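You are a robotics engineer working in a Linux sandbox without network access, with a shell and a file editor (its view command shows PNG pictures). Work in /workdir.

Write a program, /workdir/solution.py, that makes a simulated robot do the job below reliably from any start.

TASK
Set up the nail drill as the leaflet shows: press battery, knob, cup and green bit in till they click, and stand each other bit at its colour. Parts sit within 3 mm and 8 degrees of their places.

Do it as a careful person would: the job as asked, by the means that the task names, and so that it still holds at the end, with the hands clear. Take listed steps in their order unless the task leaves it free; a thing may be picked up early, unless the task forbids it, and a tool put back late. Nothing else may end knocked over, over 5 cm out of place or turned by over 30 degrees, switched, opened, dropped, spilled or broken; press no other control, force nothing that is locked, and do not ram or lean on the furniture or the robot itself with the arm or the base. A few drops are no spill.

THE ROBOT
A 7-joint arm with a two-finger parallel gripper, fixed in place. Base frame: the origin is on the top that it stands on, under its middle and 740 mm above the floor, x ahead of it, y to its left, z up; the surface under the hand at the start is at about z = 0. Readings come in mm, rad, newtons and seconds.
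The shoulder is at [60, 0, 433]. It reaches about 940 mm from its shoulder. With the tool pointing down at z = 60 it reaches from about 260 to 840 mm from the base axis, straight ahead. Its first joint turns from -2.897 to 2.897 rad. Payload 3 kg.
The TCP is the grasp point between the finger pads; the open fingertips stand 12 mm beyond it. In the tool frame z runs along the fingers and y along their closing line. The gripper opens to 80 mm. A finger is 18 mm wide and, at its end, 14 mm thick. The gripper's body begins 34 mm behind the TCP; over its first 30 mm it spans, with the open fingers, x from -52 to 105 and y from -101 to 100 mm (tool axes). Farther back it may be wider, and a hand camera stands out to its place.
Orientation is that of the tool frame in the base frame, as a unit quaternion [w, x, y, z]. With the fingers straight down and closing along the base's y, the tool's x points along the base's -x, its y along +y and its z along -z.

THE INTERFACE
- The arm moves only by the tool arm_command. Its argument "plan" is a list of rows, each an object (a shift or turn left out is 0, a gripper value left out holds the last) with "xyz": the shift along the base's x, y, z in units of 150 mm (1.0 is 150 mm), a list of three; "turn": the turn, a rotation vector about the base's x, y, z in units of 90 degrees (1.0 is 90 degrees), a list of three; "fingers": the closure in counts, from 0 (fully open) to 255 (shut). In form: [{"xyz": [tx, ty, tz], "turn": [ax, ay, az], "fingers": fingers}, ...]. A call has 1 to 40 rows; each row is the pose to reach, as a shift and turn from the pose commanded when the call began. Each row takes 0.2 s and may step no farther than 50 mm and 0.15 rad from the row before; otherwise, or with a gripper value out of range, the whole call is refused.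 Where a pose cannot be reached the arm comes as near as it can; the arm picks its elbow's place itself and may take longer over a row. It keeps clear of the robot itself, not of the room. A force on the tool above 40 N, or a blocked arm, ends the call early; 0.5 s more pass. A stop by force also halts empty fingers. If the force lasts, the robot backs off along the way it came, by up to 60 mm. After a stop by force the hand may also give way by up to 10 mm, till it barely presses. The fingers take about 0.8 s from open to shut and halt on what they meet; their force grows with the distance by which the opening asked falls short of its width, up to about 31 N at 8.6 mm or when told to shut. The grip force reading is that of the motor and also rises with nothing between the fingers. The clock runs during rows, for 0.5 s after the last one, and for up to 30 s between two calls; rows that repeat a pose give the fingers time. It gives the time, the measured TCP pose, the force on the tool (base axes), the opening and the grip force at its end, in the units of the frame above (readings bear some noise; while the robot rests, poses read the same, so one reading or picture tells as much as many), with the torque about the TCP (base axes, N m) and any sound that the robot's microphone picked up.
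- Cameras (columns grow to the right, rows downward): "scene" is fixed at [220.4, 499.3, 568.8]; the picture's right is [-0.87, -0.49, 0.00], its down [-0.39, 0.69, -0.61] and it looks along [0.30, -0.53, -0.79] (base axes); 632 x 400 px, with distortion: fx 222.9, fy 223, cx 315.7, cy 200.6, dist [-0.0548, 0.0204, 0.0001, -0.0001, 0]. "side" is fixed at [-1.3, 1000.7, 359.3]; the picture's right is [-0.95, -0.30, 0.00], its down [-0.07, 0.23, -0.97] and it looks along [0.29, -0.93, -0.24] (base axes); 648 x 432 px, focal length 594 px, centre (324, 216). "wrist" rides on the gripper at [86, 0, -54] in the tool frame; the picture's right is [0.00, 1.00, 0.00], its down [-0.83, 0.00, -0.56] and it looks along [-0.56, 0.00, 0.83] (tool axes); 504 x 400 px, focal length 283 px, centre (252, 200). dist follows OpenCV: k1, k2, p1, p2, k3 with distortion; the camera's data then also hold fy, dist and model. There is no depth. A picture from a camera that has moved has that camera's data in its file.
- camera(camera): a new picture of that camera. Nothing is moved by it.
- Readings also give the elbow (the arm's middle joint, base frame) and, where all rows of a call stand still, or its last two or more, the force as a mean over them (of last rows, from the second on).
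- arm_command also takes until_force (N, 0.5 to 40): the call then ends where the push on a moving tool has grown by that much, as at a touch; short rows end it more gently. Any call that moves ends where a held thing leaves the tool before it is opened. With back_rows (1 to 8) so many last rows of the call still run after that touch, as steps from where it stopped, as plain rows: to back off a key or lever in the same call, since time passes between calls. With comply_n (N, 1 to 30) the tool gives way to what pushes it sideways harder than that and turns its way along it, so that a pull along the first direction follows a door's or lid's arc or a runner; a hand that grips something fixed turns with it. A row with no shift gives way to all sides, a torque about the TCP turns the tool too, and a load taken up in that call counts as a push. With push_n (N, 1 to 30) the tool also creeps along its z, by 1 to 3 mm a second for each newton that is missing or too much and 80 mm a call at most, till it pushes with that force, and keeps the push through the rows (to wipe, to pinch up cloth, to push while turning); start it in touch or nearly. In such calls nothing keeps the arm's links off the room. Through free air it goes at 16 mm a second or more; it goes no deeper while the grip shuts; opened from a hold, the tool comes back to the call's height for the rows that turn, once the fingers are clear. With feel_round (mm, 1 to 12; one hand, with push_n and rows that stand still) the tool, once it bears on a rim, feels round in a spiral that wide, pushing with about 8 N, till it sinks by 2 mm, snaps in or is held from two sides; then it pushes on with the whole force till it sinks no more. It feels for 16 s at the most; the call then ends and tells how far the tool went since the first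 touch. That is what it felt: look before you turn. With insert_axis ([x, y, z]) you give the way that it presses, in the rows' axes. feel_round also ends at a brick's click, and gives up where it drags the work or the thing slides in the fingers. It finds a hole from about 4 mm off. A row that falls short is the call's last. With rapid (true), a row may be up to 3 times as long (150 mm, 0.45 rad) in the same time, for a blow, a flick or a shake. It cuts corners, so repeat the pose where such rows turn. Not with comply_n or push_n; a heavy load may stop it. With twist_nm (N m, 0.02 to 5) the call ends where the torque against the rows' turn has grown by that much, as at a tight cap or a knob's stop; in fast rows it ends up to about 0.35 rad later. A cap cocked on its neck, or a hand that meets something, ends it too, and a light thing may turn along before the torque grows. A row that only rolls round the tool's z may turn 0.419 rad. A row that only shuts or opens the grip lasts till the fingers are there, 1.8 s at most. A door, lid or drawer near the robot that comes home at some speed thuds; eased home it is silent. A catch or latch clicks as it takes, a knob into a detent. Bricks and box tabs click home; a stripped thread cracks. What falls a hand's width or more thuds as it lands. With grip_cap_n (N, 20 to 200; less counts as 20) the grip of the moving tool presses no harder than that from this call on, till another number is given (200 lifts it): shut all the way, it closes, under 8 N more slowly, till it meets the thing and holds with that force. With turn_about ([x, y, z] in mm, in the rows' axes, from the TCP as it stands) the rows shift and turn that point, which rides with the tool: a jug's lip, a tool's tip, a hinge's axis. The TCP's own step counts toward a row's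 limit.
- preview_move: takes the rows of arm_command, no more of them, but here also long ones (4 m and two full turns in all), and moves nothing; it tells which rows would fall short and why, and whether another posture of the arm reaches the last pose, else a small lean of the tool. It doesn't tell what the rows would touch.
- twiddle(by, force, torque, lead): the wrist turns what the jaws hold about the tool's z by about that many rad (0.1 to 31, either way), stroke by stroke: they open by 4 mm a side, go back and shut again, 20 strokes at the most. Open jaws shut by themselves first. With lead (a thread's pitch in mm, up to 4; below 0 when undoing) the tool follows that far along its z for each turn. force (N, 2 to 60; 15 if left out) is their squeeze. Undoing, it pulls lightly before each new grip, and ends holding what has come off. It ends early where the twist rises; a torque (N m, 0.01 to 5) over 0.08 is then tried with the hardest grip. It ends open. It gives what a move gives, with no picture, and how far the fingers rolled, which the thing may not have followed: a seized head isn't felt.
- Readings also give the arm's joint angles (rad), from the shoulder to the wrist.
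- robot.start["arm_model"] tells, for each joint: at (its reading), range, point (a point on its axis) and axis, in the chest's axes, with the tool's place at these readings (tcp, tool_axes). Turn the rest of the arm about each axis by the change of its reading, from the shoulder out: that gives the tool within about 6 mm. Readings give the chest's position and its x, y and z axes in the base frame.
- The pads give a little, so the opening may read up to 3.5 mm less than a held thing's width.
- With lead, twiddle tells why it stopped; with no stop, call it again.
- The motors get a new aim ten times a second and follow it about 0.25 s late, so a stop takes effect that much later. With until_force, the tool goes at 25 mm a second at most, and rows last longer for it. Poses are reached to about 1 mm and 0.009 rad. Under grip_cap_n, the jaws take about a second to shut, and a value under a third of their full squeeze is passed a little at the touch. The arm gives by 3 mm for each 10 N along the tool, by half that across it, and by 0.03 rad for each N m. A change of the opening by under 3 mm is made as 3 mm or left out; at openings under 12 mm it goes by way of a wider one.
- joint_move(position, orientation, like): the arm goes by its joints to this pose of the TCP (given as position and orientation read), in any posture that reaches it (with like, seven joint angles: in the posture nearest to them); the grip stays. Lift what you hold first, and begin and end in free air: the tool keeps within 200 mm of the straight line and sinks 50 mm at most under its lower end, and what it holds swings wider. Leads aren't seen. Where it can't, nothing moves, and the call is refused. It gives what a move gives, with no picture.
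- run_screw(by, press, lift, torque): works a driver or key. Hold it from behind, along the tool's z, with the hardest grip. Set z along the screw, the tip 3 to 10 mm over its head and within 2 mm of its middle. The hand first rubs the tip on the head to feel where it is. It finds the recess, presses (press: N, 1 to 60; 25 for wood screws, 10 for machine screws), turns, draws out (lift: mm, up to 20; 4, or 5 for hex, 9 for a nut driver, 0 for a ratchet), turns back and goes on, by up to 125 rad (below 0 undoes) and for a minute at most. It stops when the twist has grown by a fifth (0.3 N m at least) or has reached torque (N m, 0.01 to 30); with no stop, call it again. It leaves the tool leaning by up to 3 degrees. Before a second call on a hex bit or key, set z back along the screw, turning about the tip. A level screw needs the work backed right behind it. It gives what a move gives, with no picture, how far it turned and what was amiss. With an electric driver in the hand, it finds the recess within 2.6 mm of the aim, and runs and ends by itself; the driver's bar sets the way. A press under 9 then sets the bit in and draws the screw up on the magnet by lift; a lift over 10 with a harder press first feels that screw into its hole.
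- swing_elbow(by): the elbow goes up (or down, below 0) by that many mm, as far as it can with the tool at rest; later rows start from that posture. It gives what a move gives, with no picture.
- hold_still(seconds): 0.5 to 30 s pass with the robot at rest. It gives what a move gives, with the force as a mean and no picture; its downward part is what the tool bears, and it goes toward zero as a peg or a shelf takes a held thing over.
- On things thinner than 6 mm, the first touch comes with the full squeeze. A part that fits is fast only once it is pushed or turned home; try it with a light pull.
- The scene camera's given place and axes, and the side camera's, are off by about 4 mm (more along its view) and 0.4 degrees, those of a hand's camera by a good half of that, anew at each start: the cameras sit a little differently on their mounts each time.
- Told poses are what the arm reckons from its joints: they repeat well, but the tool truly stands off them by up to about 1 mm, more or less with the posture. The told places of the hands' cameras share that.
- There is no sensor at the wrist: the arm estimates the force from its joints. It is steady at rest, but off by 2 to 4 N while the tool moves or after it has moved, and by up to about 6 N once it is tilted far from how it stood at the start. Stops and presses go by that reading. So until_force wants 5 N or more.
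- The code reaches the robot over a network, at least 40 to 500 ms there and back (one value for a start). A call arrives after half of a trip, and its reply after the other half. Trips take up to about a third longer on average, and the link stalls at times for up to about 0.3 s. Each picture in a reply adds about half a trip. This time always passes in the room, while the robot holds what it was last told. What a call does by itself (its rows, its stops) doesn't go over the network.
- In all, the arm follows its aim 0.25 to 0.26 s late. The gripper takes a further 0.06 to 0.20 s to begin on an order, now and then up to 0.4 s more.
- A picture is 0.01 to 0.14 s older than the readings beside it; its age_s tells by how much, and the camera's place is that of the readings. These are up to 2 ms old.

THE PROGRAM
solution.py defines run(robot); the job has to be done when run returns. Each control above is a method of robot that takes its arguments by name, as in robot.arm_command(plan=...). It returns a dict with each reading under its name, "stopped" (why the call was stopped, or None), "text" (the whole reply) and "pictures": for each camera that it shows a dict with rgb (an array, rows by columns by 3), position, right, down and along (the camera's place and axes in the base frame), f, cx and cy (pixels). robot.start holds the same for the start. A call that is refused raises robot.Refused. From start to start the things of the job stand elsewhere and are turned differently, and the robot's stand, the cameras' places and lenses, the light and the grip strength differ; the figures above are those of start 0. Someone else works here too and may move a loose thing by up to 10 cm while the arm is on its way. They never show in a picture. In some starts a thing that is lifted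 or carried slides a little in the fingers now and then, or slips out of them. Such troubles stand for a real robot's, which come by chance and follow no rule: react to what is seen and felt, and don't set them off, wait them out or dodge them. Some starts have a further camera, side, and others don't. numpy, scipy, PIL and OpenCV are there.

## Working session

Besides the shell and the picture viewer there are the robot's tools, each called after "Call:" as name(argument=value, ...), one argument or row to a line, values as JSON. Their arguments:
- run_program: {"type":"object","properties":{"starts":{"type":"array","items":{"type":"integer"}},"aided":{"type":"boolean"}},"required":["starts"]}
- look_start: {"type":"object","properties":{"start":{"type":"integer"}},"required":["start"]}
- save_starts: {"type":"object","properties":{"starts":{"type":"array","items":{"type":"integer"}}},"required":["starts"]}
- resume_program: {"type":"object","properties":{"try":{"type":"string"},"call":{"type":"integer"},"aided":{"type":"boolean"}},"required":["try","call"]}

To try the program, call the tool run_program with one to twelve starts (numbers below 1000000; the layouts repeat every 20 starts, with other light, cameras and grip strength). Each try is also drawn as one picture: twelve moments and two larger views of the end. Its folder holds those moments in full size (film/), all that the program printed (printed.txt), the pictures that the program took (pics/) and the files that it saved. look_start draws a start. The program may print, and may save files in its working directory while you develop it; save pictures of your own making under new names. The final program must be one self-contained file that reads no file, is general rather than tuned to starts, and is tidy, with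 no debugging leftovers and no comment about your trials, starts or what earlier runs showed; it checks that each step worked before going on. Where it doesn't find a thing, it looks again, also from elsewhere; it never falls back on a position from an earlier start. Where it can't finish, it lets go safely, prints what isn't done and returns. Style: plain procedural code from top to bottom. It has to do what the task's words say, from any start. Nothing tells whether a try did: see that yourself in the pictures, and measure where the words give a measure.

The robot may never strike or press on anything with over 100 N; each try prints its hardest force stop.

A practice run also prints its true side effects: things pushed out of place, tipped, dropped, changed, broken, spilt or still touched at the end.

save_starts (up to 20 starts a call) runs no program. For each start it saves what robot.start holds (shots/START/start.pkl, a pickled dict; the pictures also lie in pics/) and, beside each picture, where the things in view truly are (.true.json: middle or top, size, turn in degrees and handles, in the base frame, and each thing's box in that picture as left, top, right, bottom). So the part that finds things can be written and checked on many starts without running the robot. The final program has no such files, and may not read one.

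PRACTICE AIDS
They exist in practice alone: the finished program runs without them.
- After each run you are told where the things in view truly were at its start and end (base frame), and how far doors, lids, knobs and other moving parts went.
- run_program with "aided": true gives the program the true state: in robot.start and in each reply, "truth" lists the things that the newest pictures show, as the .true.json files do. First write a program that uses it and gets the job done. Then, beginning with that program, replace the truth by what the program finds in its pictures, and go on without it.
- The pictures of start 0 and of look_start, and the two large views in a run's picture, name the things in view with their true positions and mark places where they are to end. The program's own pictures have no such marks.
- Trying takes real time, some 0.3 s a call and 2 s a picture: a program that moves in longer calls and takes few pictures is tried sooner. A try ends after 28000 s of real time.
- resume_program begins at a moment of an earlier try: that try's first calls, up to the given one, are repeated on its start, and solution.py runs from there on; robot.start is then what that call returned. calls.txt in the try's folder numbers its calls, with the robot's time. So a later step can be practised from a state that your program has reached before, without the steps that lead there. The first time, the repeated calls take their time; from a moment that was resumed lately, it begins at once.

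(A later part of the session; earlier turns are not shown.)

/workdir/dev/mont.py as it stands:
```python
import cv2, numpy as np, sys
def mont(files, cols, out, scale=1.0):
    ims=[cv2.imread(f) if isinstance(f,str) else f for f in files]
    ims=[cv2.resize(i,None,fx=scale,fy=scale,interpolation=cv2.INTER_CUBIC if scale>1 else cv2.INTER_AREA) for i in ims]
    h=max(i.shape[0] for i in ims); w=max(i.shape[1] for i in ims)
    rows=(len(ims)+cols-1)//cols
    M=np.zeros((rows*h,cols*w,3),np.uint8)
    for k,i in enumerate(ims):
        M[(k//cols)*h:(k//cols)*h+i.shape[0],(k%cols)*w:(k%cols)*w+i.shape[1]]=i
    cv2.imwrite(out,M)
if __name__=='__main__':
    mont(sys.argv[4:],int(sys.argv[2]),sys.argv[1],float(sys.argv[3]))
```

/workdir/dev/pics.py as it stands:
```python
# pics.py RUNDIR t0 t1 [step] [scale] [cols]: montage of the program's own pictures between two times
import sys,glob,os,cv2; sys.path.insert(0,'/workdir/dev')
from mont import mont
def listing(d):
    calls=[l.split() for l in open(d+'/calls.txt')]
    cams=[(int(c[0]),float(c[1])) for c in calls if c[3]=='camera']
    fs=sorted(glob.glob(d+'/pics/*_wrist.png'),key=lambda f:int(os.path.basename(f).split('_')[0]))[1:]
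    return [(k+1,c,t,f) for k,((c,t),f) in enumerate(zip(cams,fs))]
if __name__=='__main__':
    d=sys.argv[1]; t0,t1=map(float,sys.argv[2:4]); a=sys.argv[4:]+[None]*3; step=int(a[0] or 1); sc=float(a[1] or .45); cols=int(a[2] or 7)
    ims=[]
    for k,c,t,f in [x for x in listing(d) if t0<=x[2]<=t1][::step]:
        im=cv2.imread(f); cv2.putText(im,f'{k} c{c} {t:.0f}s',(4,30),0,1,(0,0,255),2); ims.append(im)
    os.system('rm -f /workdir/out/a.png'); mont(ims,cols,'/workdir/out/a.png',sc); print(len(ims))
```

Call:
run_program(
  starts=[410,411,412,413,414,415,416,417,418,419],
)

```text
start 410: the program ran to its end; ended at 1177 s after 773 calls; force stops 0; side effects: none; picture: runs/049_start410/film.png
truly, at the start (base frame, mm): nail drill dock middle [367.0, -91.0, 26.0], turned 177.0 degrees; drill handpiece middle [520.0, 26.0, 59.0], turned 39.0 degrees; polishing bit middle [115.0, -292.0, 28.0], turned 41.0 degrees; polishing bit middle [141.0, -129.0, 21.0], turned 89.0 degrees; polishing bit middle [201.0, -268.0, 29.0], turned 41.0 degrees; polishing bit middle [149.0, -209.0, 27.0], turned 41.0 degrees; drill battery pack middle [500.0, 163.0, 49.0], turned -121.0 degrees; speed knob middle [457.0, 96.0, 29.0], turned 39.0 degrees; handpiece cup middle [575.0, 76.0, 30.0], turned 39.0 degrees; polishing bit middle [59.0, -227.0, 30.0], turned 41.0 degrees; nail drill parts board middle [510.0, 94.0, 10.0], turned -141.0 degrees; nail drill leaflet middle [573.0, -211.0, 133.0], turned -133.0 degrees
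truly, at the end (base frame, mm): nail drill dock middle [366.0, -91.0, 26.0], turned 176.0 degrees; drill handpiece middle [309.0, -109.0, 99.0], turned 54.0 degrees; polishing bit middle [416.0, -58.0, 45.0], turned 64.0 degrees; polishing bit middle [384.0, -56.0, 46.0], turned -119.0 degrees; polishing bit middle [352.0, -54.0, 46.0], turned 93.0 degrees; polishing bit middle [321.0, -52.0, 44.0], turned 82.0 degrees; drill battery pack middle [421.0, -116.0, 44.0], turned 177.0 degrees; speed knob middle [365.0, -111.0, 49.0], turned -136.0 degrees; handpiece cup middle [309.0, -109.0, 50.0], turned -176.0 degrees; polishing bit middle [309.0, -109.0, 163.0], turned 113.0 degrees; nail drill parts board middle [510.0, 94.0, 10.0], turned -141.0 degrees
Trouble: the yellow did not find its way in.
The nail drill is set up.

start 411: the program ran to its end; ended at 1432 s after 875 calls; force stops 0; side effects: none; picture: runs/049_start411/film.png
truly, at the start (base frame, mm): nail drill dock middle [414.0, -19.0, 26.0], turned -141.0 degrees; drill handpiece middle [577.0, 81.0, 59.0], turned 50.0 degrees; polishing bit middle [192.0, -224.0, 28.0], turned 41.0 degrees; polishing bit middle [173.0, -80.0, 29.0], turned 41.0 degrees; polishing bit middle [279.0, -199.0, 29.0], turned 41.0 degrees; polishing bit middle [288.0, -88.0, 5.0], turned -26.0 degrees; drill battery pack middle [530.0, 212.0, 49.0], turned -110.0 degrees; speed knob middle [500.0, 138.0, 29.0], turned 50.0 degrees; handpiece cup middle [621.0, 142.0, 30.0], turned 50.0 degrees; polishing bit middle [136.0, -160.0, 30.0], turned 41.0 degrees; nail drill leaflet middle [572.0, -198.0, 133.0], turned -135.0 degrees; nail drill parts board middle [553.0, 146.0, 10.0], turned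 -130.0 degrees; nail drill parts board middle [196.0, -167.0, 10.0], turned -139.0 degrees
truly, at the end (base frame, mm): nail drill dock middle [450.0, -19.0, 26.0], turned -142.0 degrees; drill handpiece middle [420.0, -70.0, 99.0], turned 14.0 degrees; polishing bit middle [466.0, 39.0, 45.0], turned 166.0 degrees; polishing bit middle [441.0, 19.0, 46.0], turned -16.0 degrees; polishing bit middle [415.0, 0.0, 46.0], turned 34.0 degrees; polishing bit middle [390.0, -19.0, 44.0], turned -45.0 degrees; drill battery pack middle [508.0, -2.0, 44.0], turned -142.0 degrees; speed knob middle [462.0, -34.0, 49.0], turned 36.0 degrees; handpiece cup middle [419.0, -70.0, 50.0], turned -143.0 degrees; polishing bit middle [420.0, -70.0, 163.0], turned 135.0 degrees
Trouble: the green slipped out of the fingers.
Trouble: the green is not seen in the fingers.
Trouble: the green slipped out of the fingers.
Trouble: the dock is not where it was.
The nail drill is set up.

start 412: the program ran to its end; ended at 1164 s after 627 calls; force stops 0; side effects: none; picture: runs/049_start412/film.png
truly, at the start (base frame, mm): nail drill dock middle [430.0, -20.0, 26.0], turned 109.0 degrees; drill handpiece middle [590.0, 104.0, 59.0], turned 44.0 degrees; polishing bit middle [252.0, -218.0, 28.0], turned 42.0 degrees; polishing bit middle [232.0, -75.0, 29.0], turned 42.0 degrees; polishing bit middle [338.0, -193.0, 29.0], turned 42.0 degrees; polishing bit middle [285.0, -134.0, 27.0], turned 42.0 degrees; drill battery pack middle [558.0, 239.0, 49.0], turned -116.0 degrees; speed knob middle [521.0, 169.0, 29.0], turned 44.0 degrees; handpiece cup middle [660.0, 65.0, 20.0], turned -21.0 degrees; polishing bit middle [196.0, -154.0, 30.0], turned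 42.0 degrees; nail drill parts board middle [574.0, 172.0, 10.0], turned -136.0 degrees; nail drill leaflet middle [533.0, -253.0, 133.0], turned -136.0 degrees; nail drill parts board middle [255.0, -161.0, 10.0], turned -138.0 degrees
truly, at the end (base frame, mm): nail drill dock middle [431.0, -20.0, 26.0], turned 109.0 degrees; drill handpiece middle [391.0, 25.0, 99.0], turned -162.0 degrees; polishing bit middle [480.0, -54.0, 45.0], turned 38.0 degrees; polishing bit middle [470.0, -23.0, 46.0], turned -30.0 degrees; polishing bit middle [460.0, 7.0, 46.0], turned 121.0 degrees; polishing bit middle [449.0, 37.0, 44.0], turned -8.0 degrees; drill battery pack middle [428.0, -80.0, 43.0], turned -71.0 degrees; speed knob middle [412.0, -27.0, 49.0], turned -75.0 degrees; handpiece cup middle [391.0, 26.0, 50.0], turned 60.0 degrees; polishing bit middle [391.0, 25.0, 163.0], turned 121.0 degrees
The nail drill is set up.

start 413: the program ran to its end; ended at 1797 s after 1130 calls; force stops 1, the hardest at 40 N; side effects: none; picture: runs/049_start413/film.png
truly, at the start (base frame, mm): nail drill dock middle [302.0, 126.0, 26.0], turned -113.0 degrees; drill handpiece middle [308.0, 312.0, 59.0], turned 84.0 degrees; polishing bit middle [312.0, -179.0, 28.0], turned 88.0 degrees; polishing bit middle [194.0, -94.0, 29.0], turned 88.0 degrees; polishing bit middle [353.0, -99.0, 29.0], turned 88.0 degrees; polishing bit middle [257.0, -18.0, 5.0], turned 69.0 degrees; drill battery pack middle [196.0, 394.0, 49.0], turned -76.0 degrees; speed knob middle [213.0, 316.0, 29.0], turned 84.0 degrees; handpiece cup middle [423.0, 375.0, 15.0], turned -83.0 degrees; polishing bit middle [226.0, -175.0, 30.0], turned 88.0 degrees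; nail drill parts board middle [252.0, 353.0, 10.0], turned -96.0 degrees
truly, at the end (base frame, mm): nail drill dock middle [302.0, 126.0, 26.0], turned -113.0 degrees; drill handpiece middle [301.0, 66.0, 99.0], turned -11.0 degrees; polishing bit middle [288.0, 184.0, 45.0], turned 139.0 degrees; polishing bit middle [276.0, 155.0, 46.0], turned 116.0 degrees; polishing bit middle [263.0, 126.0, 46.0], turned 170.0 degrees; polishing bit middle [250.0, 96.0, 44.0], turned -45.0 degrees; drill battery pack middle [344.0, 169.0, 43.0], turned -113.0 degrees; speed knob middle [321.0, 118.0, 49.0], turned -46.0 degrees; handpiece cup middle [300.0, 66.0, 50.0], turned -43.0 degrees; polishing bit middle [301.0, 66.0, 163.0], turned 154.0 degrees; nail drill leaflet middle [531.0, 13.0, 133.0], turned -92.0 degrees
Trouble: the battery slipped out of the fingers.
Trouble: the battery slipped out of the fingers.
Trouble: the hand cannot get at the battery.
Trouble: the battery slipped out of the fingers.
Trouble: the battery slipped out of the fingers.
The nail drill is set up.

start 414: the program ran to its end; ended at 1397 s after 765 calls; force stops 0; side effects: none; picture: runs/049_start414/film.png
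truly, at the start (base frame, mm): nail drill dock middle [399.0, 2.0, 26.0], turned 156.0 degrees; drill handpiece middle [544.0, 89.0, 59.0], turned 33.0 degrees; polishing bit middle [186.0, -235.0, 28.0], turned 53.0 degrees; polishing bit middle [231.0, -42.0, 7.0], turned -126.0 degrees; polishing bit middle [265.0, -193.0, 29.0], turned 53.0 degrees; polishing bit middle [241.0, -59.0, 5.0], turned 57.0 degrees; drill battery pack middle [536.0, 228.0, 49.0], turned -127.0 degrees; speed knob middle [487.0, 166.0, 29.0], turned 33.0 degrees; handpiece cup middle [604.0, 134.0, 30.0], turned 33.0 degrees; nail drill leaflet middle [586.0, -168.0, 133.0], turned -133.0 degrees; nail drill parts board middle [178.0, -178.0, 10.0], turned -127.0 degrees
truly, at the end (base frame, mm): nail drill dock middle [399.0, 2.0, 26.0], turned 156.0 degrees; drill handpiece middle [339.0, 6.0, 99.0], turned -113.0 degrees; polishing bit middle [458.0, 15.0, 45.0], turned 35.0 degrees; polishing bit middle [429.0, 29.0, 46.0], turned 60.0 degrees; polishing bit middle [400.0, 42.0, 46.0], turned -144.0 degrees; polishing bit middle [371.0, 55.0, 44.0], turned -90.0 degrees; drill battery pack middle [441.0, -41.0, 43.0], turned 155.0 degrees; speed knob middle [391.0, -16.0, 49.0], turned -161.0 degrees; handpiece cup middle [339.0, 5.0, 50.0], turned -174.0 degrees; polishing bit middle [339.0, 6.0, 163.0], turned 112.0 degrees
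Trouble: the black is not where it was.
The nail drill is set up.

start 415: the program ran to its end; ended at 2136 s after 1287 calls; force stops 0; side effects: none; picture: runs/049_start415/film.png
truly, at the start (base frame, mm): nail drill dock middle [316.0, 149.0, 26.0], turned 9.0 degrees; drill handpiece middle [315.0, 324.0, 59.0], turned 100.0 degrees; polishing bit middle [302.0, -141.0, 28.0], turned 86.0 degrees; polishing bit middle [199.0, -55.0, 30.0], turned -9.0 degrees; polishing bit middle [347.0, -62.0, 29.0], turned 86.0 degrees; polishing bit middle [268.0, -57.0, 27.0], turned 86.0 degrees; drill battery pack middle [184.0, 372.0, 49.0], turned -60.0 degrees; speed knob middle [222.0, 302.0, 29.0], turned 100.0 degrees; handpiece cup middle [423.0, 387.0, 15.0], turned -114.0 degrees; polishing bit middle [217.0, -133.0, 30.0], turned 86.0 degrees; nail drill leaflet middle [562.0, 51.0, 133.0], turned -91.0 degrees; nail drill parts board middle [265.0, -97.0, 10.0], turned -94.0 degrees
truly, at the end (base frame, mm): nail drill dock middle [316.0, 149.0, 26.0], turned 9.0 degrees; drill handpiece middle [368.0, 180.0, 99.0], turned 88.0 degrees; polishing bit middle [274.0, 107.0, 45.0], turned 139.0 degrees; polishing bit middle [185.0, -72.0, 24.0], turned -13.0 degrees; polishing bit middle [337.0, 116.0, 46.0], turned -6.0 degrees; polishing bit middle [258.0, -153.0, 24.0], turned -88.0 degrees; drill battery pack middle [258.0, 162.0, 43.0], turned -171.0 degrees; speed knob middle [313.0, 169.0, 49.0], turned -36.0 degrees; handpiece cup middle [368.0, 179.0, 50.0], turned 58.0 degrees; polishing bit middle [368.0, 180.0, 163.0], turned -60.0 degrees; nail drill leaflet middle [562.0, 51.0, 133.0], turned -91.0 degrees
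Trouble: the knob is not where it was.
Trouble: the green slipped out of the fingers.
Trouble: the black is not seen in the fingers.
Trouble: the black is not seen in the fingers.
Trouble: the red is not where it was.
Trouble: the blue is not where it was.
Trouble: the blue slipped out of the fingers.
Trouble: the first board is not where it was.
Trouble: the yellow is not where it was.
Trouble: the red is not where it was.
Trouble: the blue slipped out of the fingers.
Trouble: the yellow is not where it was.
Trouble: the black is not where it was.
Trouble: the red is not where it was.
Trouble: the hand was held up on its way.
Trouble: the blue slipped out of the fingers.
Trouble: the blue is not where it was.
Trouble: the hand was held up on its way.
Trouble: the hand was held up on its way.
Trouble: the hand was held up on its way.
Trouble: the blue is not where it was.
Trouble: the hand was held up on its way.
Not done: black, blue

start 416: the program ran to its end; ended at 1173 s after 710 calls; force stops 0; side effects: none; picture: runs/049_start416/film.png
truly, at the start (base frame, mm): nail drill dock middle [265.0, 104.0, 26.0], turned 163.0 degrees; drill handpiece middle [282.0, 276.0, 59.0], turned 83.0 degrees; polishing bit middle [247.0, -227.0, 28.0], turned 88.0 degrees; polishing bit middle [129.0, -143.0, 29.0], turned 88.0 degrees; polishing bit middle [288.0, -147.0, 29.0], turned 88.0 degrees; polishing bit middle [195.0, -68.0, 5.0], turned 115.0 degrees; drill battery pack middle [172.0, 360.0, 49.0], turned -77.0 degrees; speed knob middle [187.0, 283.0, 29.0], turned 83.0 degrees; handpiece cup middle [287.0, 351.0, 30.0], turned 83.0 degrees; polishing bit middle [162.0, -224.0, 30.0], turned 88.0 degrees; nail drill leaflet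 middle [512.0, 87.0, 133.0], turned -86.0 degrees; nail drill parts board middle [208.0, -185.0, 10.0], turned -92.0 degrees
truly, at the end (base frame, mm): nail drill dock middle [264.0, 104.0, 26.0], turned 163.0 degrees; drill handpiece middle [204.0, 99.0, 99.0], turned 9.0 degrees; polishing bit middle [321.0, 124.0, 45.0], turned -22.0 degrees; polishing bit middle [290.0, 134.0, 46.0], turned -166.0 degrees; polishing bit middle [259.0, 143.0, 46.0], turned -118.0 degrees; polishing bit middle [229.0, 152.0, 44.0], turned -32.0 degrees; drill battery pack middle [312.0, 67.0, 44.0], turned 164.0 degrees; speed knob middle [259.0, 85.0, 49.0], turned -55.0 degrees; handpiece cup middle [204.0, 99.0, 50.0], turned -148.0 degrees; polishing bit middle [204.0, 99.0, 163.0], turned 172.0 degrees; nail drill leaflet middle [512.0, 87.0, 133.0], turned -86.0 degrees
truly, parts that move: window sash turns from 0 (shut) to 80 (open) degrees: 0 at the start, 0 to 0 on the way, 0 at the end
The nail drill is set up.

start 417: the program ran to its end; ended at 1735 s after 988 calls; force stops 0; side effects: none; picture: runs/049_start417/film.png
truly, at the start (base frame, mm): nail drill dock middle [353.0, 196.0, 26.0], turned -76.0 degrees; drill handpiece middle [318.0, 383.0, 59.0], turned 97.0 degrees; polishing bit middle [320.0, -123.0, 28.0], turned 90.0 degrees; polishing bit middle [173.0, 23.0, 7.0], turned 78.0 degrees; polishing bit middle [359.0, -42.0, 29.0], turned 90.0 degrees; polishing bit middle [299.0, 36.0, 5.0], turned -69.0 degrees; drill battery pack middle [190.0, 438.0, 49.0], turned -63.0 degrees; speed knob middle [224.0, 367.0, 29.0], turned 97.0 degrees; handpiece cup middle [304.0, 457.0, 30.0], turned 97.0 degrees; polishing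 bit middle [235.0, -122.0, 30.0], turned 90.0 degrees; nail drill leaflet middle [559.0, 118.0, 133.0], turned -86.0 degrees; nail drill parts board middle [254.0, 411.0, 10.0], turned -83.0 degrees
truly, at the end (base frame, mm): nail drill dock middle [353.0, 196.0, 26.0], turned -76.0 degrees; drill handpiece middle [388.0, 147.0, 99.0], turned 93.0 degrees; polishing bit middle [308.0, 235.0, 45.0], turned 28.0 degrees; polishing bit middle [315.0, 203.0, 46.0], turned -179.0 degrees; polishing bit middle [322.0, 172.0, 46.0], turned -155.0 degrees; polishing bit middle [330.0, 141.0, 44.0], turned 43.0 degrees; drill battery pack middle [362.0, 256.0, 44.0], turned -77.0 degrees; speed knob middle [373.0, 201.0, 49.0], turned -11.0 degrees; handpiece cup middle [388.0, 147.0, 50.0], turned 9.0 degrees; polishing bit middle [389.0, 147.0, 163.0], turned 122.0 degrees; nail drill leaflet middle [559.0, 118.0, 133.0], turned -86.0 degrees; nail drill parts board middle [280.0, -82.0, 10.0], turned -90.0 degrees
Trouble: the blue slipped out of the fingers.
The nail drill is set up.

start 418: the program ran to its end; ended at 1534 s after 959 calls; force stops 0; side effects: none; picture: runs/049_start418/film.png
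truly, at the start (base frame, mm): nail drill dock middle [291.0, 259.0, 26.0], turned -96.0 degrees; drill handpiece middle [318.0, 443.0, 59.0], turned 72.0 degrees; polishing bit middle [294.0, -34.0, 28.0], turned 94.0 degrees; polishing bit middle [206.0, 125.0, 7.0], turned -90.0 degrees; polishing bit middle [326.0, 50.0, 29.0], turned 95.0 degrees; polishing bit middle [274.0, 113.0, 5.0], turned 114.0 degrees; drill battery pack middle [225.0, 547.0, 49.0], turned -88.0 degrees; speed knob middle [226.0, 468.0, 29.0], turned 72.0 degrees; handpiece cup middle [336.0, 516.0, 30.0], turned 72.0 degrees; polishing bit middle [208.0, -39.0, 30.0], turned 95.0 degrees; nail drill parts board middle [272.0, 495.0, 10.0], turned -108.0 degrees; nail drill leaflet middle [530.0, 210.0, 133.0], turned -90.0 degrees
truly, at the end (base frame, mm): nail drill dock middle [291.0, 258.0, 26.0], turned -96.0 degrees; drill handpiece middle [307.0, 199.0, 99.0], turned -127.0 degrees; polishing bit middle [259.0, 309.0, 45.0], turned 118.0 degrees; polishing bit middle [257.0, 277.0, 46.0], turned 16.0 degrees; polishing bit middle [253.0, 246.0, 46.0], turned 153.0 degrees; polishing bit middle [250.0, 214.0, 44.0], turned 112.0 degrees; drill battery pack middle [318.0, 311.0, 44.0], turned -97.0 degrees; speed knob middle [311.0, 256.0, 49.0], turned 130.0 degrees; handpiece cup middle [307.0, 200.0, 50.0], turned 161.0 degrees; polishing bit middle [307.0, 199.0, 163.0], turned 123.0 degrees; nail drill leaflet middle [530.0, 210.0, 133.0], turned -90.0 degrees; nail drill parts board middle [250.0, 4.0, 10.0], turned -86.0 degrees
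Trouble: the yellow did not find its way in.
The nail drill is set up.

start 419: the program ran to its end; ended at 885 s after 599 calls; force stops 0; side effects: none; picture: runs/049_start419/film.png
truly, at the start (base frame, mm): nail drill dock middle [260.0, -196.0, 26.0], turned -35.0 degrees; drill handpiece middle [438.0, -35.0, 59.0], turned 62.0 degrees; polishing bit middle [54.0, -382.0, 28.0], turned 48.0 degrees; polishing bit middle [54.0, -209.0, 21.0], turned 168.0 degrees; polishing bit middle [137.0, -348.0, 29.0], turned 48.0 degrees; polishing bit middle [79.0, -295.0, 27.0], turned 48.0 degrees; drill battery pack middle [365.0, 83.0, 49.0], turned -98.0 degrees; speed knob middle [352.0, 5.0, 29.0], turned 62.0 degrees; handpiece cup middle [469.0, 33.0, 30.0], turned 62.0 degrees; polishing bit middle [-8.0, -324.0, 30.0], turned 48.0 degrees; nail drill leaflet middle [435.0, -380.0, 133.0], turned -136.0 degrees
truly, at the end (base frame, mm): nail drill dock middle [259.0, -195.0, 26.0], turned -35.0 degrees; drill handpiece middle [318.0, -210.0, 99.0], turned 30.0 degrees; polishing bit middle [200.0, -197.0, 45.0], turned -22.0 degrees; polishing bit middle [226.0, -215.0, 46.0], turned -76.0 degrees; polishing bit middle [251.0, -234.0, 46.0], turned 62.0 degrees; polishing bit middle [278.0, -252.0, 44.0], turned 15.0 degrees; drill battery pack middle [226.0, -145.0, 44.0], turned 145.0 degrees; speed knob middle [271.0, -179.0, 49.0], turned 80.0 degrees; handpiece cup middle [318.0, -210.0, 50.0], turned 109.0 degrees; polishing bit middle [318.0, -210.0, 163.0], turned 98.0 degrees; nail drill parts board middle [401.0, 24.0, 10.0], turned -118.0 degrees
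The nail drill is set up.
```

```bash
cd /workdir/dev; cat > chk.py <<'E'
import numpy as np,sys
SE=dict(handpiece=(56,22,99),yellow=(-48,-36,45),blue=(-16,-36,46),red=(16,-36,46),black=(48,-36,44),battery=(-56,22,43.5),knob=(0,20,49),cup=(56,22,50),green=(56,22,163))
for l in sys.stdin:
    if not l.strip(): continue
    a=list(map(float,l.split())); s,dx,dy,yaw=a[:4]; P=np.reshape(a[4:31],(9,3)); t=np.radians(yaw); R=np.array([[np.cos(t),-np.sin(t)],[np.sin(t),np.cos(t)]])
    e={n:np.linalg.norm(np.r_[R@v[:2]+(dx,dy),v[2]]-p) for (n,v),p in zip(SE.items(),P)}
    print(int(s),'worst',max(e,key=e.get),round(max(e.values()),1),{n:round(x) for n,x in e.items() if x>3},'battery yaw off',round((a[31]-yaw+90)%180-90))
E
python chk.py <<'E'
400 327 165 162 267 161 99 383 184 45 353 194 46 324 204 46 293 214 44 375 127 43 321 146 49 267 161 50 267 161 163 163
401 370 -43 145 312 -29 99 430 -41 45 404 -23 46 378 -5 46 352 15 44 404 -93 44 359 -59 49 312 -29 50 312 -29 163 -35
403 334 217 8 387 247 99 292 175 45 324 179 46 356 184 46 387 188 44 276 231 44 332 237 49 387 247 50 387 247 163 8
404 337 193 -15 397 200 99 280 171 45 312 163 46 343 154 46 373 146 44 289 229 44 342 213 49 396 200 50 397 200 163 164
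405 315 203 -43 370 181 99 255 209 45 278 188 46 302 166 46 326 144 44 289 257 44 328 218 49 371 182 50 370 181 163 137
406 312 123 156 252 126 99 370 137 45 341 149 46 312 163 46 283 176 44 354 81 43 304 105 49 252 126 50 252 126 163 -24
407 291 167 -69 332 123 99 240 199 45 252 169 46 263 140 46 275 110 44 291 228 44 310 175 49 332 123 50 332 123 163 -69
408 318 162 87 298 220 99 352 113 45 353 144 46 355 177 46 356 208 44 293 107 44 298 163 49 298 219 50 298 220 163 -93
409 460 -12 -49 514 -40 99 402 1 45 422 -24 46 443 -48 46 464 -72 44 441 45 44 475 1 49 513 -40 50 514 -40 163 -49
410 366 -91 176 309 -109 99 416 -58 45 384 -56 46 352 -54 46 321 -52 44 421 -116 44 365 -111 49 309 -109 50 309 -109 163 177
411 450 -19 -142 420 -70 99 466 39 45 441 19 46 415 0 46 390 -19 44 508 -2 44 462 -34 49 419 -70 50 420 -70 163 -142
412 431 -20 109 391 25 99 480 -54 45 470 -23 46 460 7 46 449 37 44 428 -80 43 412 -27 49 391 26 50 391 25 163 -71
413 302 126 -113 301 66 99 288 184 45 276 155 46 263 126 46 250 96 44 344 169 43 321 118 49 300 66 50 301 66 163 -113
414 399 2 156 339 6 99 458 15 45 429 29 46 400 42 46 371 55 44 441 -41 43 391 -16 49 339 5 50 339 6 163 155
415 316 149 9 368 180 99 274 107 45 185 -72 24 337 116 46 258 -153 24 258 162 43 313 169 49 368 179 50 368 180 163 -171
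416 264 104 163 204 99 99 321 124 45 290 134 46 259 143 46 229 152 44 312 67 44 259 85 49 204 99 50 204 99 163 164
417 353 196 -76 388 147 99 308 235 45 315 203 46 322 172 46 330 141 44 362 256 44 373 201 49 388 147 50 389 147 163 -77
418 291 258 -96 307 199 99 259 309 45 257 277 46 253 246 46 250 214 44 318 311 44 311 256 49 307 200 50 307 199 163 -97
419 259 -195 -35 318 -210 99 200 -197 45 226 -215 46 251 -234 46 278 -252 44 226 -145 44 271 -179 49 318 -210 50 318 -210 163 145
E
```

```text
400 worst battery 1.6 {} battery yaw off 1
401 worst black 1.2 {} battery yaw off 0
403 worst red 1.2 {} battery yaw off 0
404 worst yellow 1.4 {} battery yaw off -1
405 worst cup 1.1 {} battery yaw off 0
406 worst battery 1.0 {} battery yaw off 0
407 worst battery 1.1 {} battery yaw off 0
408 worst handpiece 1.3 {} battery yaw off 0
409 worst battery 1.3 {} battery yaw off 0
410 worst battery 1.2 {} battery yaw off 1
411 worst black 1.2 {} battery yaw off 0
412 worst handpiece 1.2 {} battery yaw off 0
413 worst blue 0.9 {} battery yaw off 0
414 worst black 1.3 {} battery yaw off -1
415 worst black 296.3 {'blue': 220, 'black': 296} battery yaw off 0
416 worst battery 1.1 {} battery yaw off 1
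417 worst yellow 1.9 {} battery yaw off -1
418 worst yellow 1.3 {} battery yaw off -1
419 worst handpiece 1.0 {} battery yaw off 0
```

View /workdir/runs/049_start415/film.png

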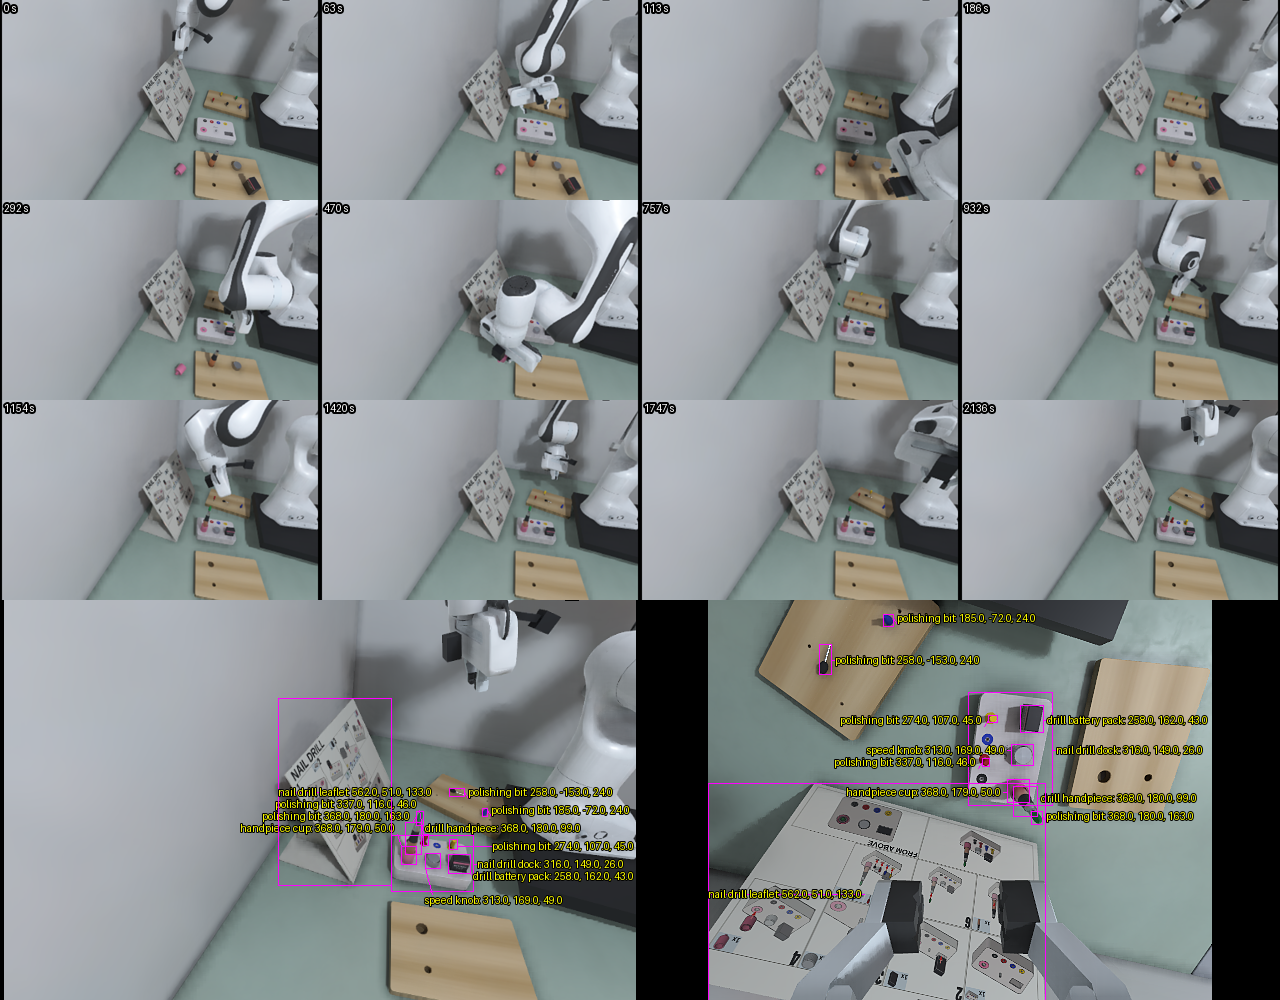

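```bash
cd /workdir; python dev/pics.py runs/049_start415 900 1500 1 0.36 9
```

```text
87
```

View /workdir/out/a.png

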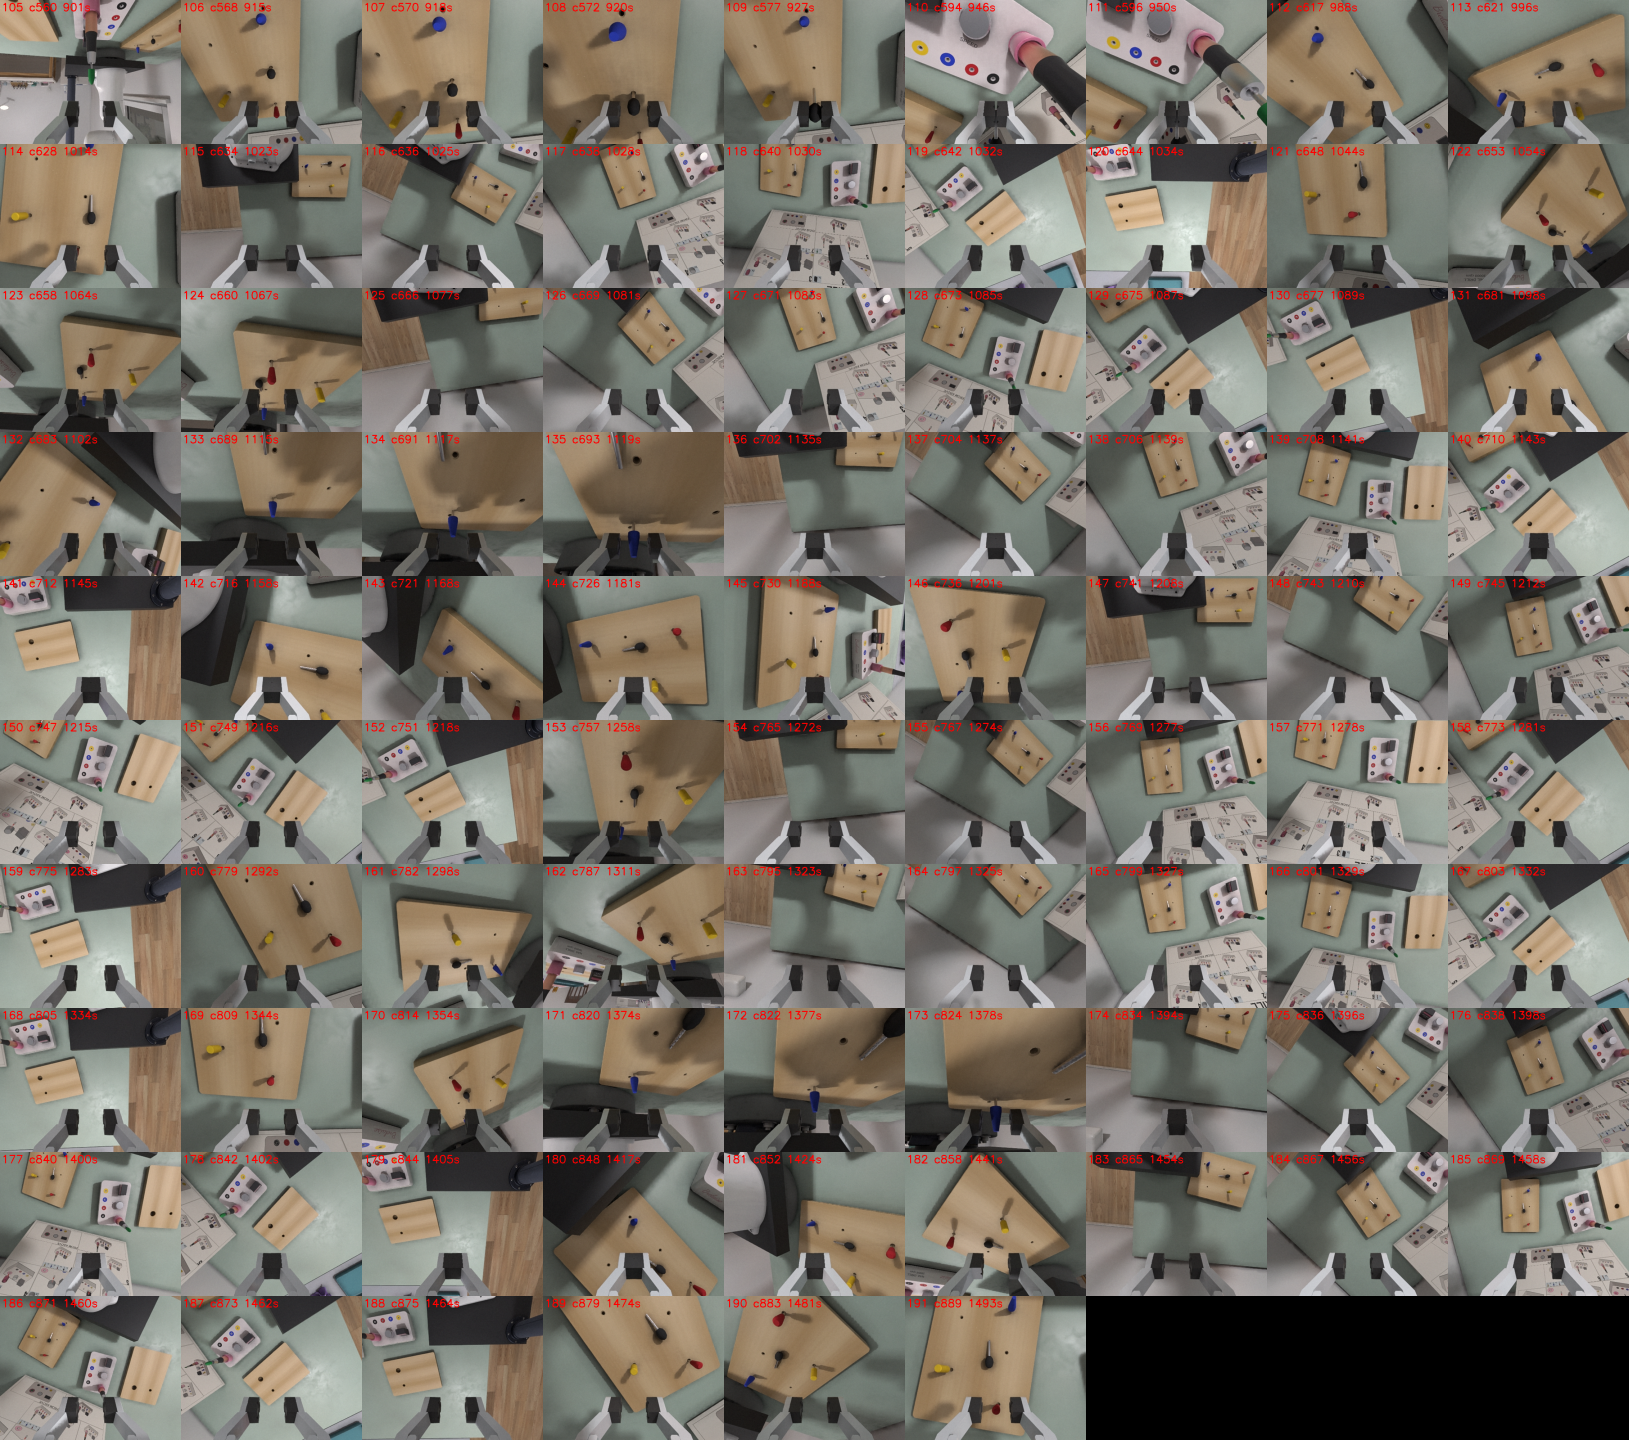

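```bash
cd /workdir; ls -d runs/*_start{15,35,55,75,95,115,135,155,175,195,215,235,255,275,295,315,335,355,375,395} 2>/dev/null; ls -lt dev | head -70 | awk '{print $6,$7,$8,$9}' | column -c 200; grep -l "blue" dev/*.py
```

```text
runs/010_start115
runs/022_start275
runs/024_start295
runs/025_start295
runs/026_start295
runs/027_start295
runs/028_start295
runs/029_start315
runs/030_start315
runs/031_start315
dev/chk.py
dev/lib.py
dev/t14.py
dev/t15.py
dev/t16.py
dev/t17.py
dev/t18.py
dev/t23.py
dev/t30.py
dev/t33.py
dev/t35.py
dev/t36.py
dev/t42.py
dev/t53.py
dev/t54.py
dev/t60.py
dev/t62.py
dev/t63.py
dev/t64.py
dev/t65.py
dev/t77.py
dev/t81.py
dev/t90.py
dev/x_collect.py
dev/x_debug.py
dev/x_mech.py
dev/x_stuck.pybash: column: command not found
```

```bash
cd /workdir; cat dev/x_stuck.py; for d in runs/02[5-9]_start* runs/03[01]_start315; do echo "=== $d"; tail -n 14 $d/printed.txt | cut -c1-200; sed -n '/^def run(robot)/,$p' $d/solution.py | tail -n 28 | grep -v "^ *$" | grep "glide\|twiddle\|arm_command\|for " | cut -c1-170 | head -12; done 2>&1 | head -190
```

```text
np.set_printoptions(suppress=True,linewidth=170,precision=1)
def tell(tag):
    r=state['robot'].camera(camera='wrist'); T=r.get('truth') or []
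    b=[(t['centre'],t['tilt']) for t in T if 'polishing' in t['name'] and int(t['size'][2])==48]
    d=[(t['centre'],t['tilt']) for t in T if 'board' in t['name'] and t['centre'][1]<0]
    R=state['reading']; print(tag,R['position'],'F',R['force'],'gap',R['finger_gap'],'blue',b,'board',d,(R['stopped'] or '')[:20])
def begin(robot):
    state.update(robot=robot, reading=robot.start, heard='', held=None, hold=None, walls=[], doubted=[], brought=set(), missed=[])
    state['aim']=tool(); tell('start')
=== runs/025_start295
0 [200.2, -55.4, 43.3] F [0.0, 1.1, 0.3] gap 11.1 blue [([202.0, -55.0, 24.0], 8)] board [([264.0, -102.0, 11.0], 0)] 
1 [200.0, -56.1, 47.4] F [-1.1, -1.4, 1.9] gap 8.7 blue [([198.0, -56.0, 24.0], 2)] board [([259.0, -104.0, 14.0], 2)] 
2 [200.8, -55.6, 50.3] F [0.7, -5.7, -7.2] gap 7.5 blue [([197.0, -56.0, 24.0], 2)] board [([257.0, -105.0, 14.0], 2)] 
3 [200.5, -55.4, 52.6] F [0.2, -1.0, 12.7] gap 6.3 blue [([195.0, -56.0, 24.0], 2)] board [([257.0, -103.0, 14.0], 2)] 
4 [199.5, -55.5, 54.2] F [0.2, -8.0, -4.0] gap 5.7 blue [([193.0, -57.0, 24.0], 2)] board [([255.0, -103.0, 14.0], 2)] 
5 [200.0, -56.9, 56.2] F [-1.0, 1.0, 7.5] gap 4.5 blue [([190.0, -57.0, 24.0], 1)] board [([253.0, -102.0, 14.0], 1)] 
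6 [201.1, -56.6, 57.2] F [-0.2, 0.3, 1.1] gap 0.0 blue [([184.0, -61.0, 24.0], 2)] board [([248.0, -105.0, 14.0], 2)] stopped in row 1: th
7 [200.8, -56.6, 59.1] F [0.2, -0.4, 1.3] gap 0.0 blue [([185.0, -62.0, 24.0], 2)] board [([249.0, -105.0, 14.0], 2)] 
8 [200.8, -56.8, 61.3] F [-0.3, 0.9, 1.7] gap 0.0 blue [([185.0, -62.0, 24.0], 2)] board [([249.0, -105.0, 14.0], 2)] 
9 [200.8, -56.6, 63.2] F [-0.9, 0.4, 0.7] gap 0.0 blue [([185.0, -62.0, 24.0], 2)] board [([249.0, -105.0, 14.0], 2)] 
10 [201.1, -56.7, 65.5] F [-0.8, 0.6, 0.3] gap 0.0 blue [([185.0, -62.0, 24.0], 2)] board [([249.0, -105.0, 14.0], 2)] 
11 [201.0, -56.5, 68.0] F [-0.1, -0.3, -0.7] gap 0.0 blue [([185.0, -62.0, 24.0], 2)] board [([249.0, -105.0, 14.0], 2)] 
12 [201.2, -56.4, 70.0] F [-0.6, 0.0, -1.2] gap 0.0 blue [([185.0, -62.0, 24.0], 2)] board [([249.0, -105.0, 14.0], 2)] 
13 [201.2, -56.6, 71.5] F [-1.0, -0.1, -1.2] gap 0.0 blue [([185.0, -62.0, 24.0], 2)] board [([249.0, -105.0, 14.0], 2)] 
    for k in range(14):
        glide(shifted(state['aim'],2*Z),1); tell(k)
=== runs/026_start295
start [200.5, -55.2, 42.3] F [0.7, 0.1, 0.9] gap 26.1 blue [([199.0, -55.0, 30.0], 0)] board [([265.0, -97.0, 10.0], 0)] 
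near [200.5, -55.2, 42.3] F [0.6, 0.2, 0.9] gap 15.0 blue [([199.0, -55.0, 30.0], 0)] board [([265.0, -97.0, 10.0], 0)] 
up [200.6, -54.9, 67.6] F [-0.5, 1.3, 0.0] gap 0.0 blue [([200.0, -54.0, 27.0], 4)] board [([262.0, -100.0, 10.0], 0)] stopped in row 6: th
more [200.6, -55.1, 69.3] F [-0.3, 0.4, -0.5] gap 0.0 blue [([199.0, -54.0, 27.0], 2)] board [([262.0, -100.0, 10.0], 0)] 
    rows=[{'fingers':255,'xyz':[0,0,h/150]} for h in (0.3,1,3,8,16,26)]
    note(robot.arm_command(plan=rows),shifted(state['aim'],26*Z)); tell('up')
    glide(shifted(state['aim'],2*Z),1); tell('more')
=== runs/027_start295
start [200.5, -55.2, 42.3] F [0.7, 0.1, 0.9] gap 26.1 blue [([199.0, -55.0, 30.0], 0)] board [([265.0, -97.0, 10.0], 0)] 
near [200.5, -55.4, 35.3] F [0.5, 0.4, 0.2] gap 15.0 blue [([199.0, -55.0, 30.0], 0)] board [([265.0, -97.0, 10.0], 0)] 
shut [200.5, -55.3, 34.8] F [0.1, -1.1, 0.2] gap 11.4 blue [([199.0, -55.0, 26.0], 4)] board [([262.0, -101.0, 10.0], 0)] 
0 [200.1, -54.5, 40.3] F [-2.0, 5.8, -2.9] gap 10.5 blue [([196.0, -55.0, 24.0], 2)] board [([258.0, -107.0, 14.0], 2)] stopped in row 3: th
    begin(robot); glide(shifted(state['aim'],-7*Z),1); set_fingers(15); tell('near')
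    for k in range(10):
        glide(shifted(state['aim'],3*Z),1.5); tell(k)
=== runs/028_start295
-1 [200.5, -40.4, 47.6] F [0.2, -0.7, 1.7] gap 18.0 blue [([206.0, -40.0, 29.0], 2)] board [([268.0, -87.0, 10.0], 0)] 
-1 [200.4, -42.7, 47.6] F [-0.4, 0.3, 1.7] gap 18.0 blue [([205.0, -40.0, 29.0], 1)] board [([268.0, -87.0, 10.0], 0)] 
-1 [200.2, -44.9, 47.5] F [-1.3, 0.2, 0.7] gap 18.0 blue [([202.0, -42.0, 29.0], 1)] board [([267.0, -89.0, 10.0], 0)] 
-1 [200.2, -48.1, 47.4] F [0.1, 0.6, 0.7] gap 18.0 blue [([200.0, -45.0, 29.0], 2)] board [([266.0, -90.0, 10.0], 0)] 
-1 [200.6, -50.1, 48.5] F [0.9, 0.3, 1.2] gap 18.0 blue [([200.0, -48.0, 29.0], 0)] board [([265.0, -92.0, 10.0], 0)] 
-1 [200.5, -52.4, 48.4] F [0.6, 0.2, 0.4] gap 18.0 blue [([199.0, -49.0, 29.0], 2)] board [([265.0, -93.0, 10.0], 0)] 
-1 [200.6, -55.3, 48.2] F [0.6, -0.2, 0.5] gap 18.0 blue [([198.0, -52.0, 29.0], 2)] board [([264.0, -95.0, 10.0], 0)] 
-1 [200.7, -57.3, 48.1] F [0.7, 0.1, 0.7] gap 18.0 blue [([199.0, -54.0, 29.0], 0)] board [([264.0, -96.0, 10.0], 0)] 
-1 [200.2, -60.2, 48.0] F [0.6, 0.6, 0.3] gap 18.0 blue [([195.0, -56.0, 28.0], 4)] board [([264.0, -98.0, 10.0], 0)] 
-1 [200.4, -63.0, 48.2] F [-0.2, 0.7, -1.0] gap 18.0 blue [([195.0, -60.0, 28.0], 6)] board [([263.0, -100.0, 10.0], 0)] 
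-1 [200.2, -65.2, 48.1] F [-0.6, 0.6, -1.1] gap 18.0 blue [([202.0, -62.0, 28.0], 1)] board [([263.0, -101.0, 10.0], 0)] 
-1 [200.4, -68.0, 48.0] F [0.2, 0.3, 0.3] gap 18.0 blue [([201.0, -65.0, 28.0], 1)] board [([262.0, -103.0, 10.0], 0)] 
-1 [200.6, -69.9, 48.0] F [-0.1, 0.3, -0.2] gap 18.0 blue [([195.0, -67.0, 28.0], 3)] board [([262.0, -104.0, 10.0], 0)] 
-1 [200.4, -72.9, 47.7] F [-0.3, 0.2, -0.2] gap 18.0 blue [([196.0, -69.0, 28.0], 3)] board [([261.0, -106.0, 10.0], 0)] 
    begin(robot); set_fingers(18); glide(shifted(state['aim'],6*Z),2)
    for d in (1,1,1,1,1,1,1,-1,-1,-1,-1,-1,-1,-1,-1,-1,-1,-1,-1,-1,-1):
        glide(shifted(state['aim'],2.5*d*Y),1.5); tell(d)
=== runs/029_start280
Trouble: the blue did not find its way in.
The nail drill is set up.
cpu 313 pictures 144
=== runs/029_start281
Trouble: the green is not where it was.
Trouble: the black is not where it was.
Trouble: the red is not where it was.
The nail drill is set up.
cpu 350 pictures 145
=== runs/029_start284
Trouble: the hand was held up on its way.
Trouble: the hand was held up on its way.
Trouble: the hand was held up on its way.
Trouble: the hand was held up on its way.
Trouble: the blue did not go in.
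Trouble: the blue did not go in.
Trouble: the blue did not go in.
Not done: blue
cpu 326 pictures 132
=== runs/029_start285
The nail drill is set up.
cpu 270 pictures 115
=== runs/029_start288
The nail drill is set up.
cpu 311 pictures 119
=== runs/029_start294
Trouble: the black is not where it was.
The nail drill is set up.
cpu 560 pictures 166
=== runs/029_start296
The nail drill is set up.
cpu 292 pictures 119
=== runs/029_start315
Trouble: the cup slipped out of the fingers.
Trouble: the blue did not come away.
Trouble: the yellow is not where it was.
Trouble: the blue or its place was not found.
Trouble: the blue or its place was not found.
Trouble: the blue or its place was not found.
Trouble: the blue or its place was not found.
Not done: blue
cpu 475 pictures 201
=== runs/030_start315
start [199.9, -55.8, 42.3] F [0.4, 0.3, -1.6] gap 25.0 blue [([199.0, -55.0, 30.0], 0)] board [([265.0, -97.0, 10.0], 0)] 
shut [199.8, -55.7, 41.8] F [0.8, -0.6, -0.9] gap 11.5 blue [([199.0, -55.0, 27.0], 3)] board [([263.0, -99.0, 10.0], 0)] 
up3 [199.0, -56.2, 46.4] F [0.2, 6.2, 11.1] gap 9.3 blue [([198.0, -56.0, 24.0], 5)] board [([262.0, -101.0, 10.0], 0)] 
twist0 [198.8, -56.3, 50.8] F [2.6, -19.2, -17.0] gap 7.7 blue [([191.0, -58.0, 24.0], 1)] board [([259.0, -99.0, 14.0], 2)] stopped in row 5: th
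   torque [-2.73, 0.12, 0.68]
up8 [198.8, -59.7, 58.8] F [2.2, -1.2, 1.5] gap 0.0 blue [([189.0, -59.0, 24.0], 2)] board [([257.0, -99.0, 13.0], 1)] stopped in row 3: th
    waiting = [name for name in PARTS if name not in state['seated']]
    b=[(t['centre'],t['tilt']) for t in T if 'polishing' in t['name'] and int(t['size'][2])==48]
    d=[(t['centre'],t['tilt']) for t in T if 'board' in t['name'] and t['centre'][1]<0]
    glide(shifted(state['aim'],Z*3),1); tell('up3')
    for k in range(8):
        rows=[{'xyz':[0,0,1.5*(i+1)/40/150],'turn':[0,0,a/(np.pi/2)]} for i,a in enumerate(angles)]
        r=robot.arm_command(plan=rows); note(r,shifted(state['aim'],Z*1.5)); tell(f'twist{k}')
    glide(shifted(state['aim'],Z*8),1); tell('up8')
=== runs/031_start315
10.5 [199.9, -55.9, 36.0] F [-0.8, 4.2, -0.3] gap 11.8 blue [([198.0, -55.0, 26.0], 1)] board [([263.0, -98.0, 10.0], 0)] 
wait [200.2, -56.2, 38.9] F [-0.6, -2.0, 5.7] gap 11.5 blue [([193.0, -55.0, 24.0], 6)] board [([258.0, -100.0, 13.0], 1)] the force on the too
up2 [200.0, -55.2, 41.3] F [0.7, 1.6, 6.5] gap 10.2 blue [([191.0, -54.0, 24.0], 2)] board [([256.0, -99.0, 14.0], 2)] stopped in row 1: th
wait [199.6, -55.4, 39.9] F [0.8, 0.4, 1.0] gap 10.9 blue [([179.0, -57.0, 24.0], 3)] board [([246.0, -101.0, 14.0], 2)] 
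up2 [199.8, -55.5, 41.9] F [0.9, 0.7, -0.3] gap 10.9 blue [([179.0, -57.0, 24.0], 3)] board [([246.0, -101.0, 14.0], 2)] 
wait [199.8, -55.5, 41.9] F [0.7, 0.8, -0.3] gap 10.9 blue [([179.0, -57.0, 24.0], 3)] board [([246.0, -101.0, 14.0], 2)] 
up2 [199.8, -55.3, 43.8] F [0.5, -0.1, -0.4] gap 10.9 blue [([179.0, -57.0, 24.0], 3)] board [([246.0, -101.0, 14.0], 2)] 
wait [199.9, -55.3, 43.8] F [0.5, 0.0, -0.3] gap 10.9 blue [([179.0, -57.0, 24.0], 3)] board [([246.0, -101.0, 14.0], 2)] 
up2 [199.9, -55.2, 45.7] F [-0.1, -0.3, 0.1] gap 10.9 blue [([179.0, -57.0, 24.0], 3)] board [([246.0, -101.0, 14.0], 2)] 
wait [199.9, -55.2, 45.7] F [0.0, -0.4, 0.0] gap 10.9 blue [([179.0, -57.0, 24.0], 3)] board [([246.0, -101.0, 14.0], 2)] 
up2 [199.9, -55.4, 47.9] F [0.2, -0.2, 0.0] gap 10.9 blue [([179.0, -57.0, 24.0], 3)] board [([246.0, -101.0, 14.0], 2)] 
wait [199.9, -55.4, 47.8] F [0.2, -0.2, -0.2] gap 10.9 blue [([179.0, -57.0, 24.0], 3)] board [([246.0, -101.0, 14.0], 2)] 
up2 [199.8, -55.5, 50.0] F [0.5, 0.3, -0.7] gap 10.9 blue [([179.0, -57.0, 24.0], 3)] board [([246.0, -101.0, 14.0], 2)] 
wait [199.8, -55.5, 49.9] F [0.5, 0.3, -0.6] gap 10.9 blue [([179.0, -57.0, 24.0], 3)] board [([246.0, -101.0, 14.0], 2)] 
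    waiting = [name for name in PARTS if name not in state['seated']]
    b=[(t['centre'],t['tilt']) for t in T if 'polishing' in t['name'] and int(t['size'][2])==48]
    d=[(t['centre'],t['tilt']) for t in T if 'board' in t['name'] and t['centre'][1]<0]
    glide(shifted(state['aim'],-Z*5.5),1,until_force=6); tell('deep')
    note(robot.arm_command(plan=[{'fingers':int(255*(1-10.5/80))}]*3),state['aim']); tell('10.5')
    for k in range(6):
        glide(shifted(state['aim'],Z*2),0.5,until_force=15); tell('up2')
```

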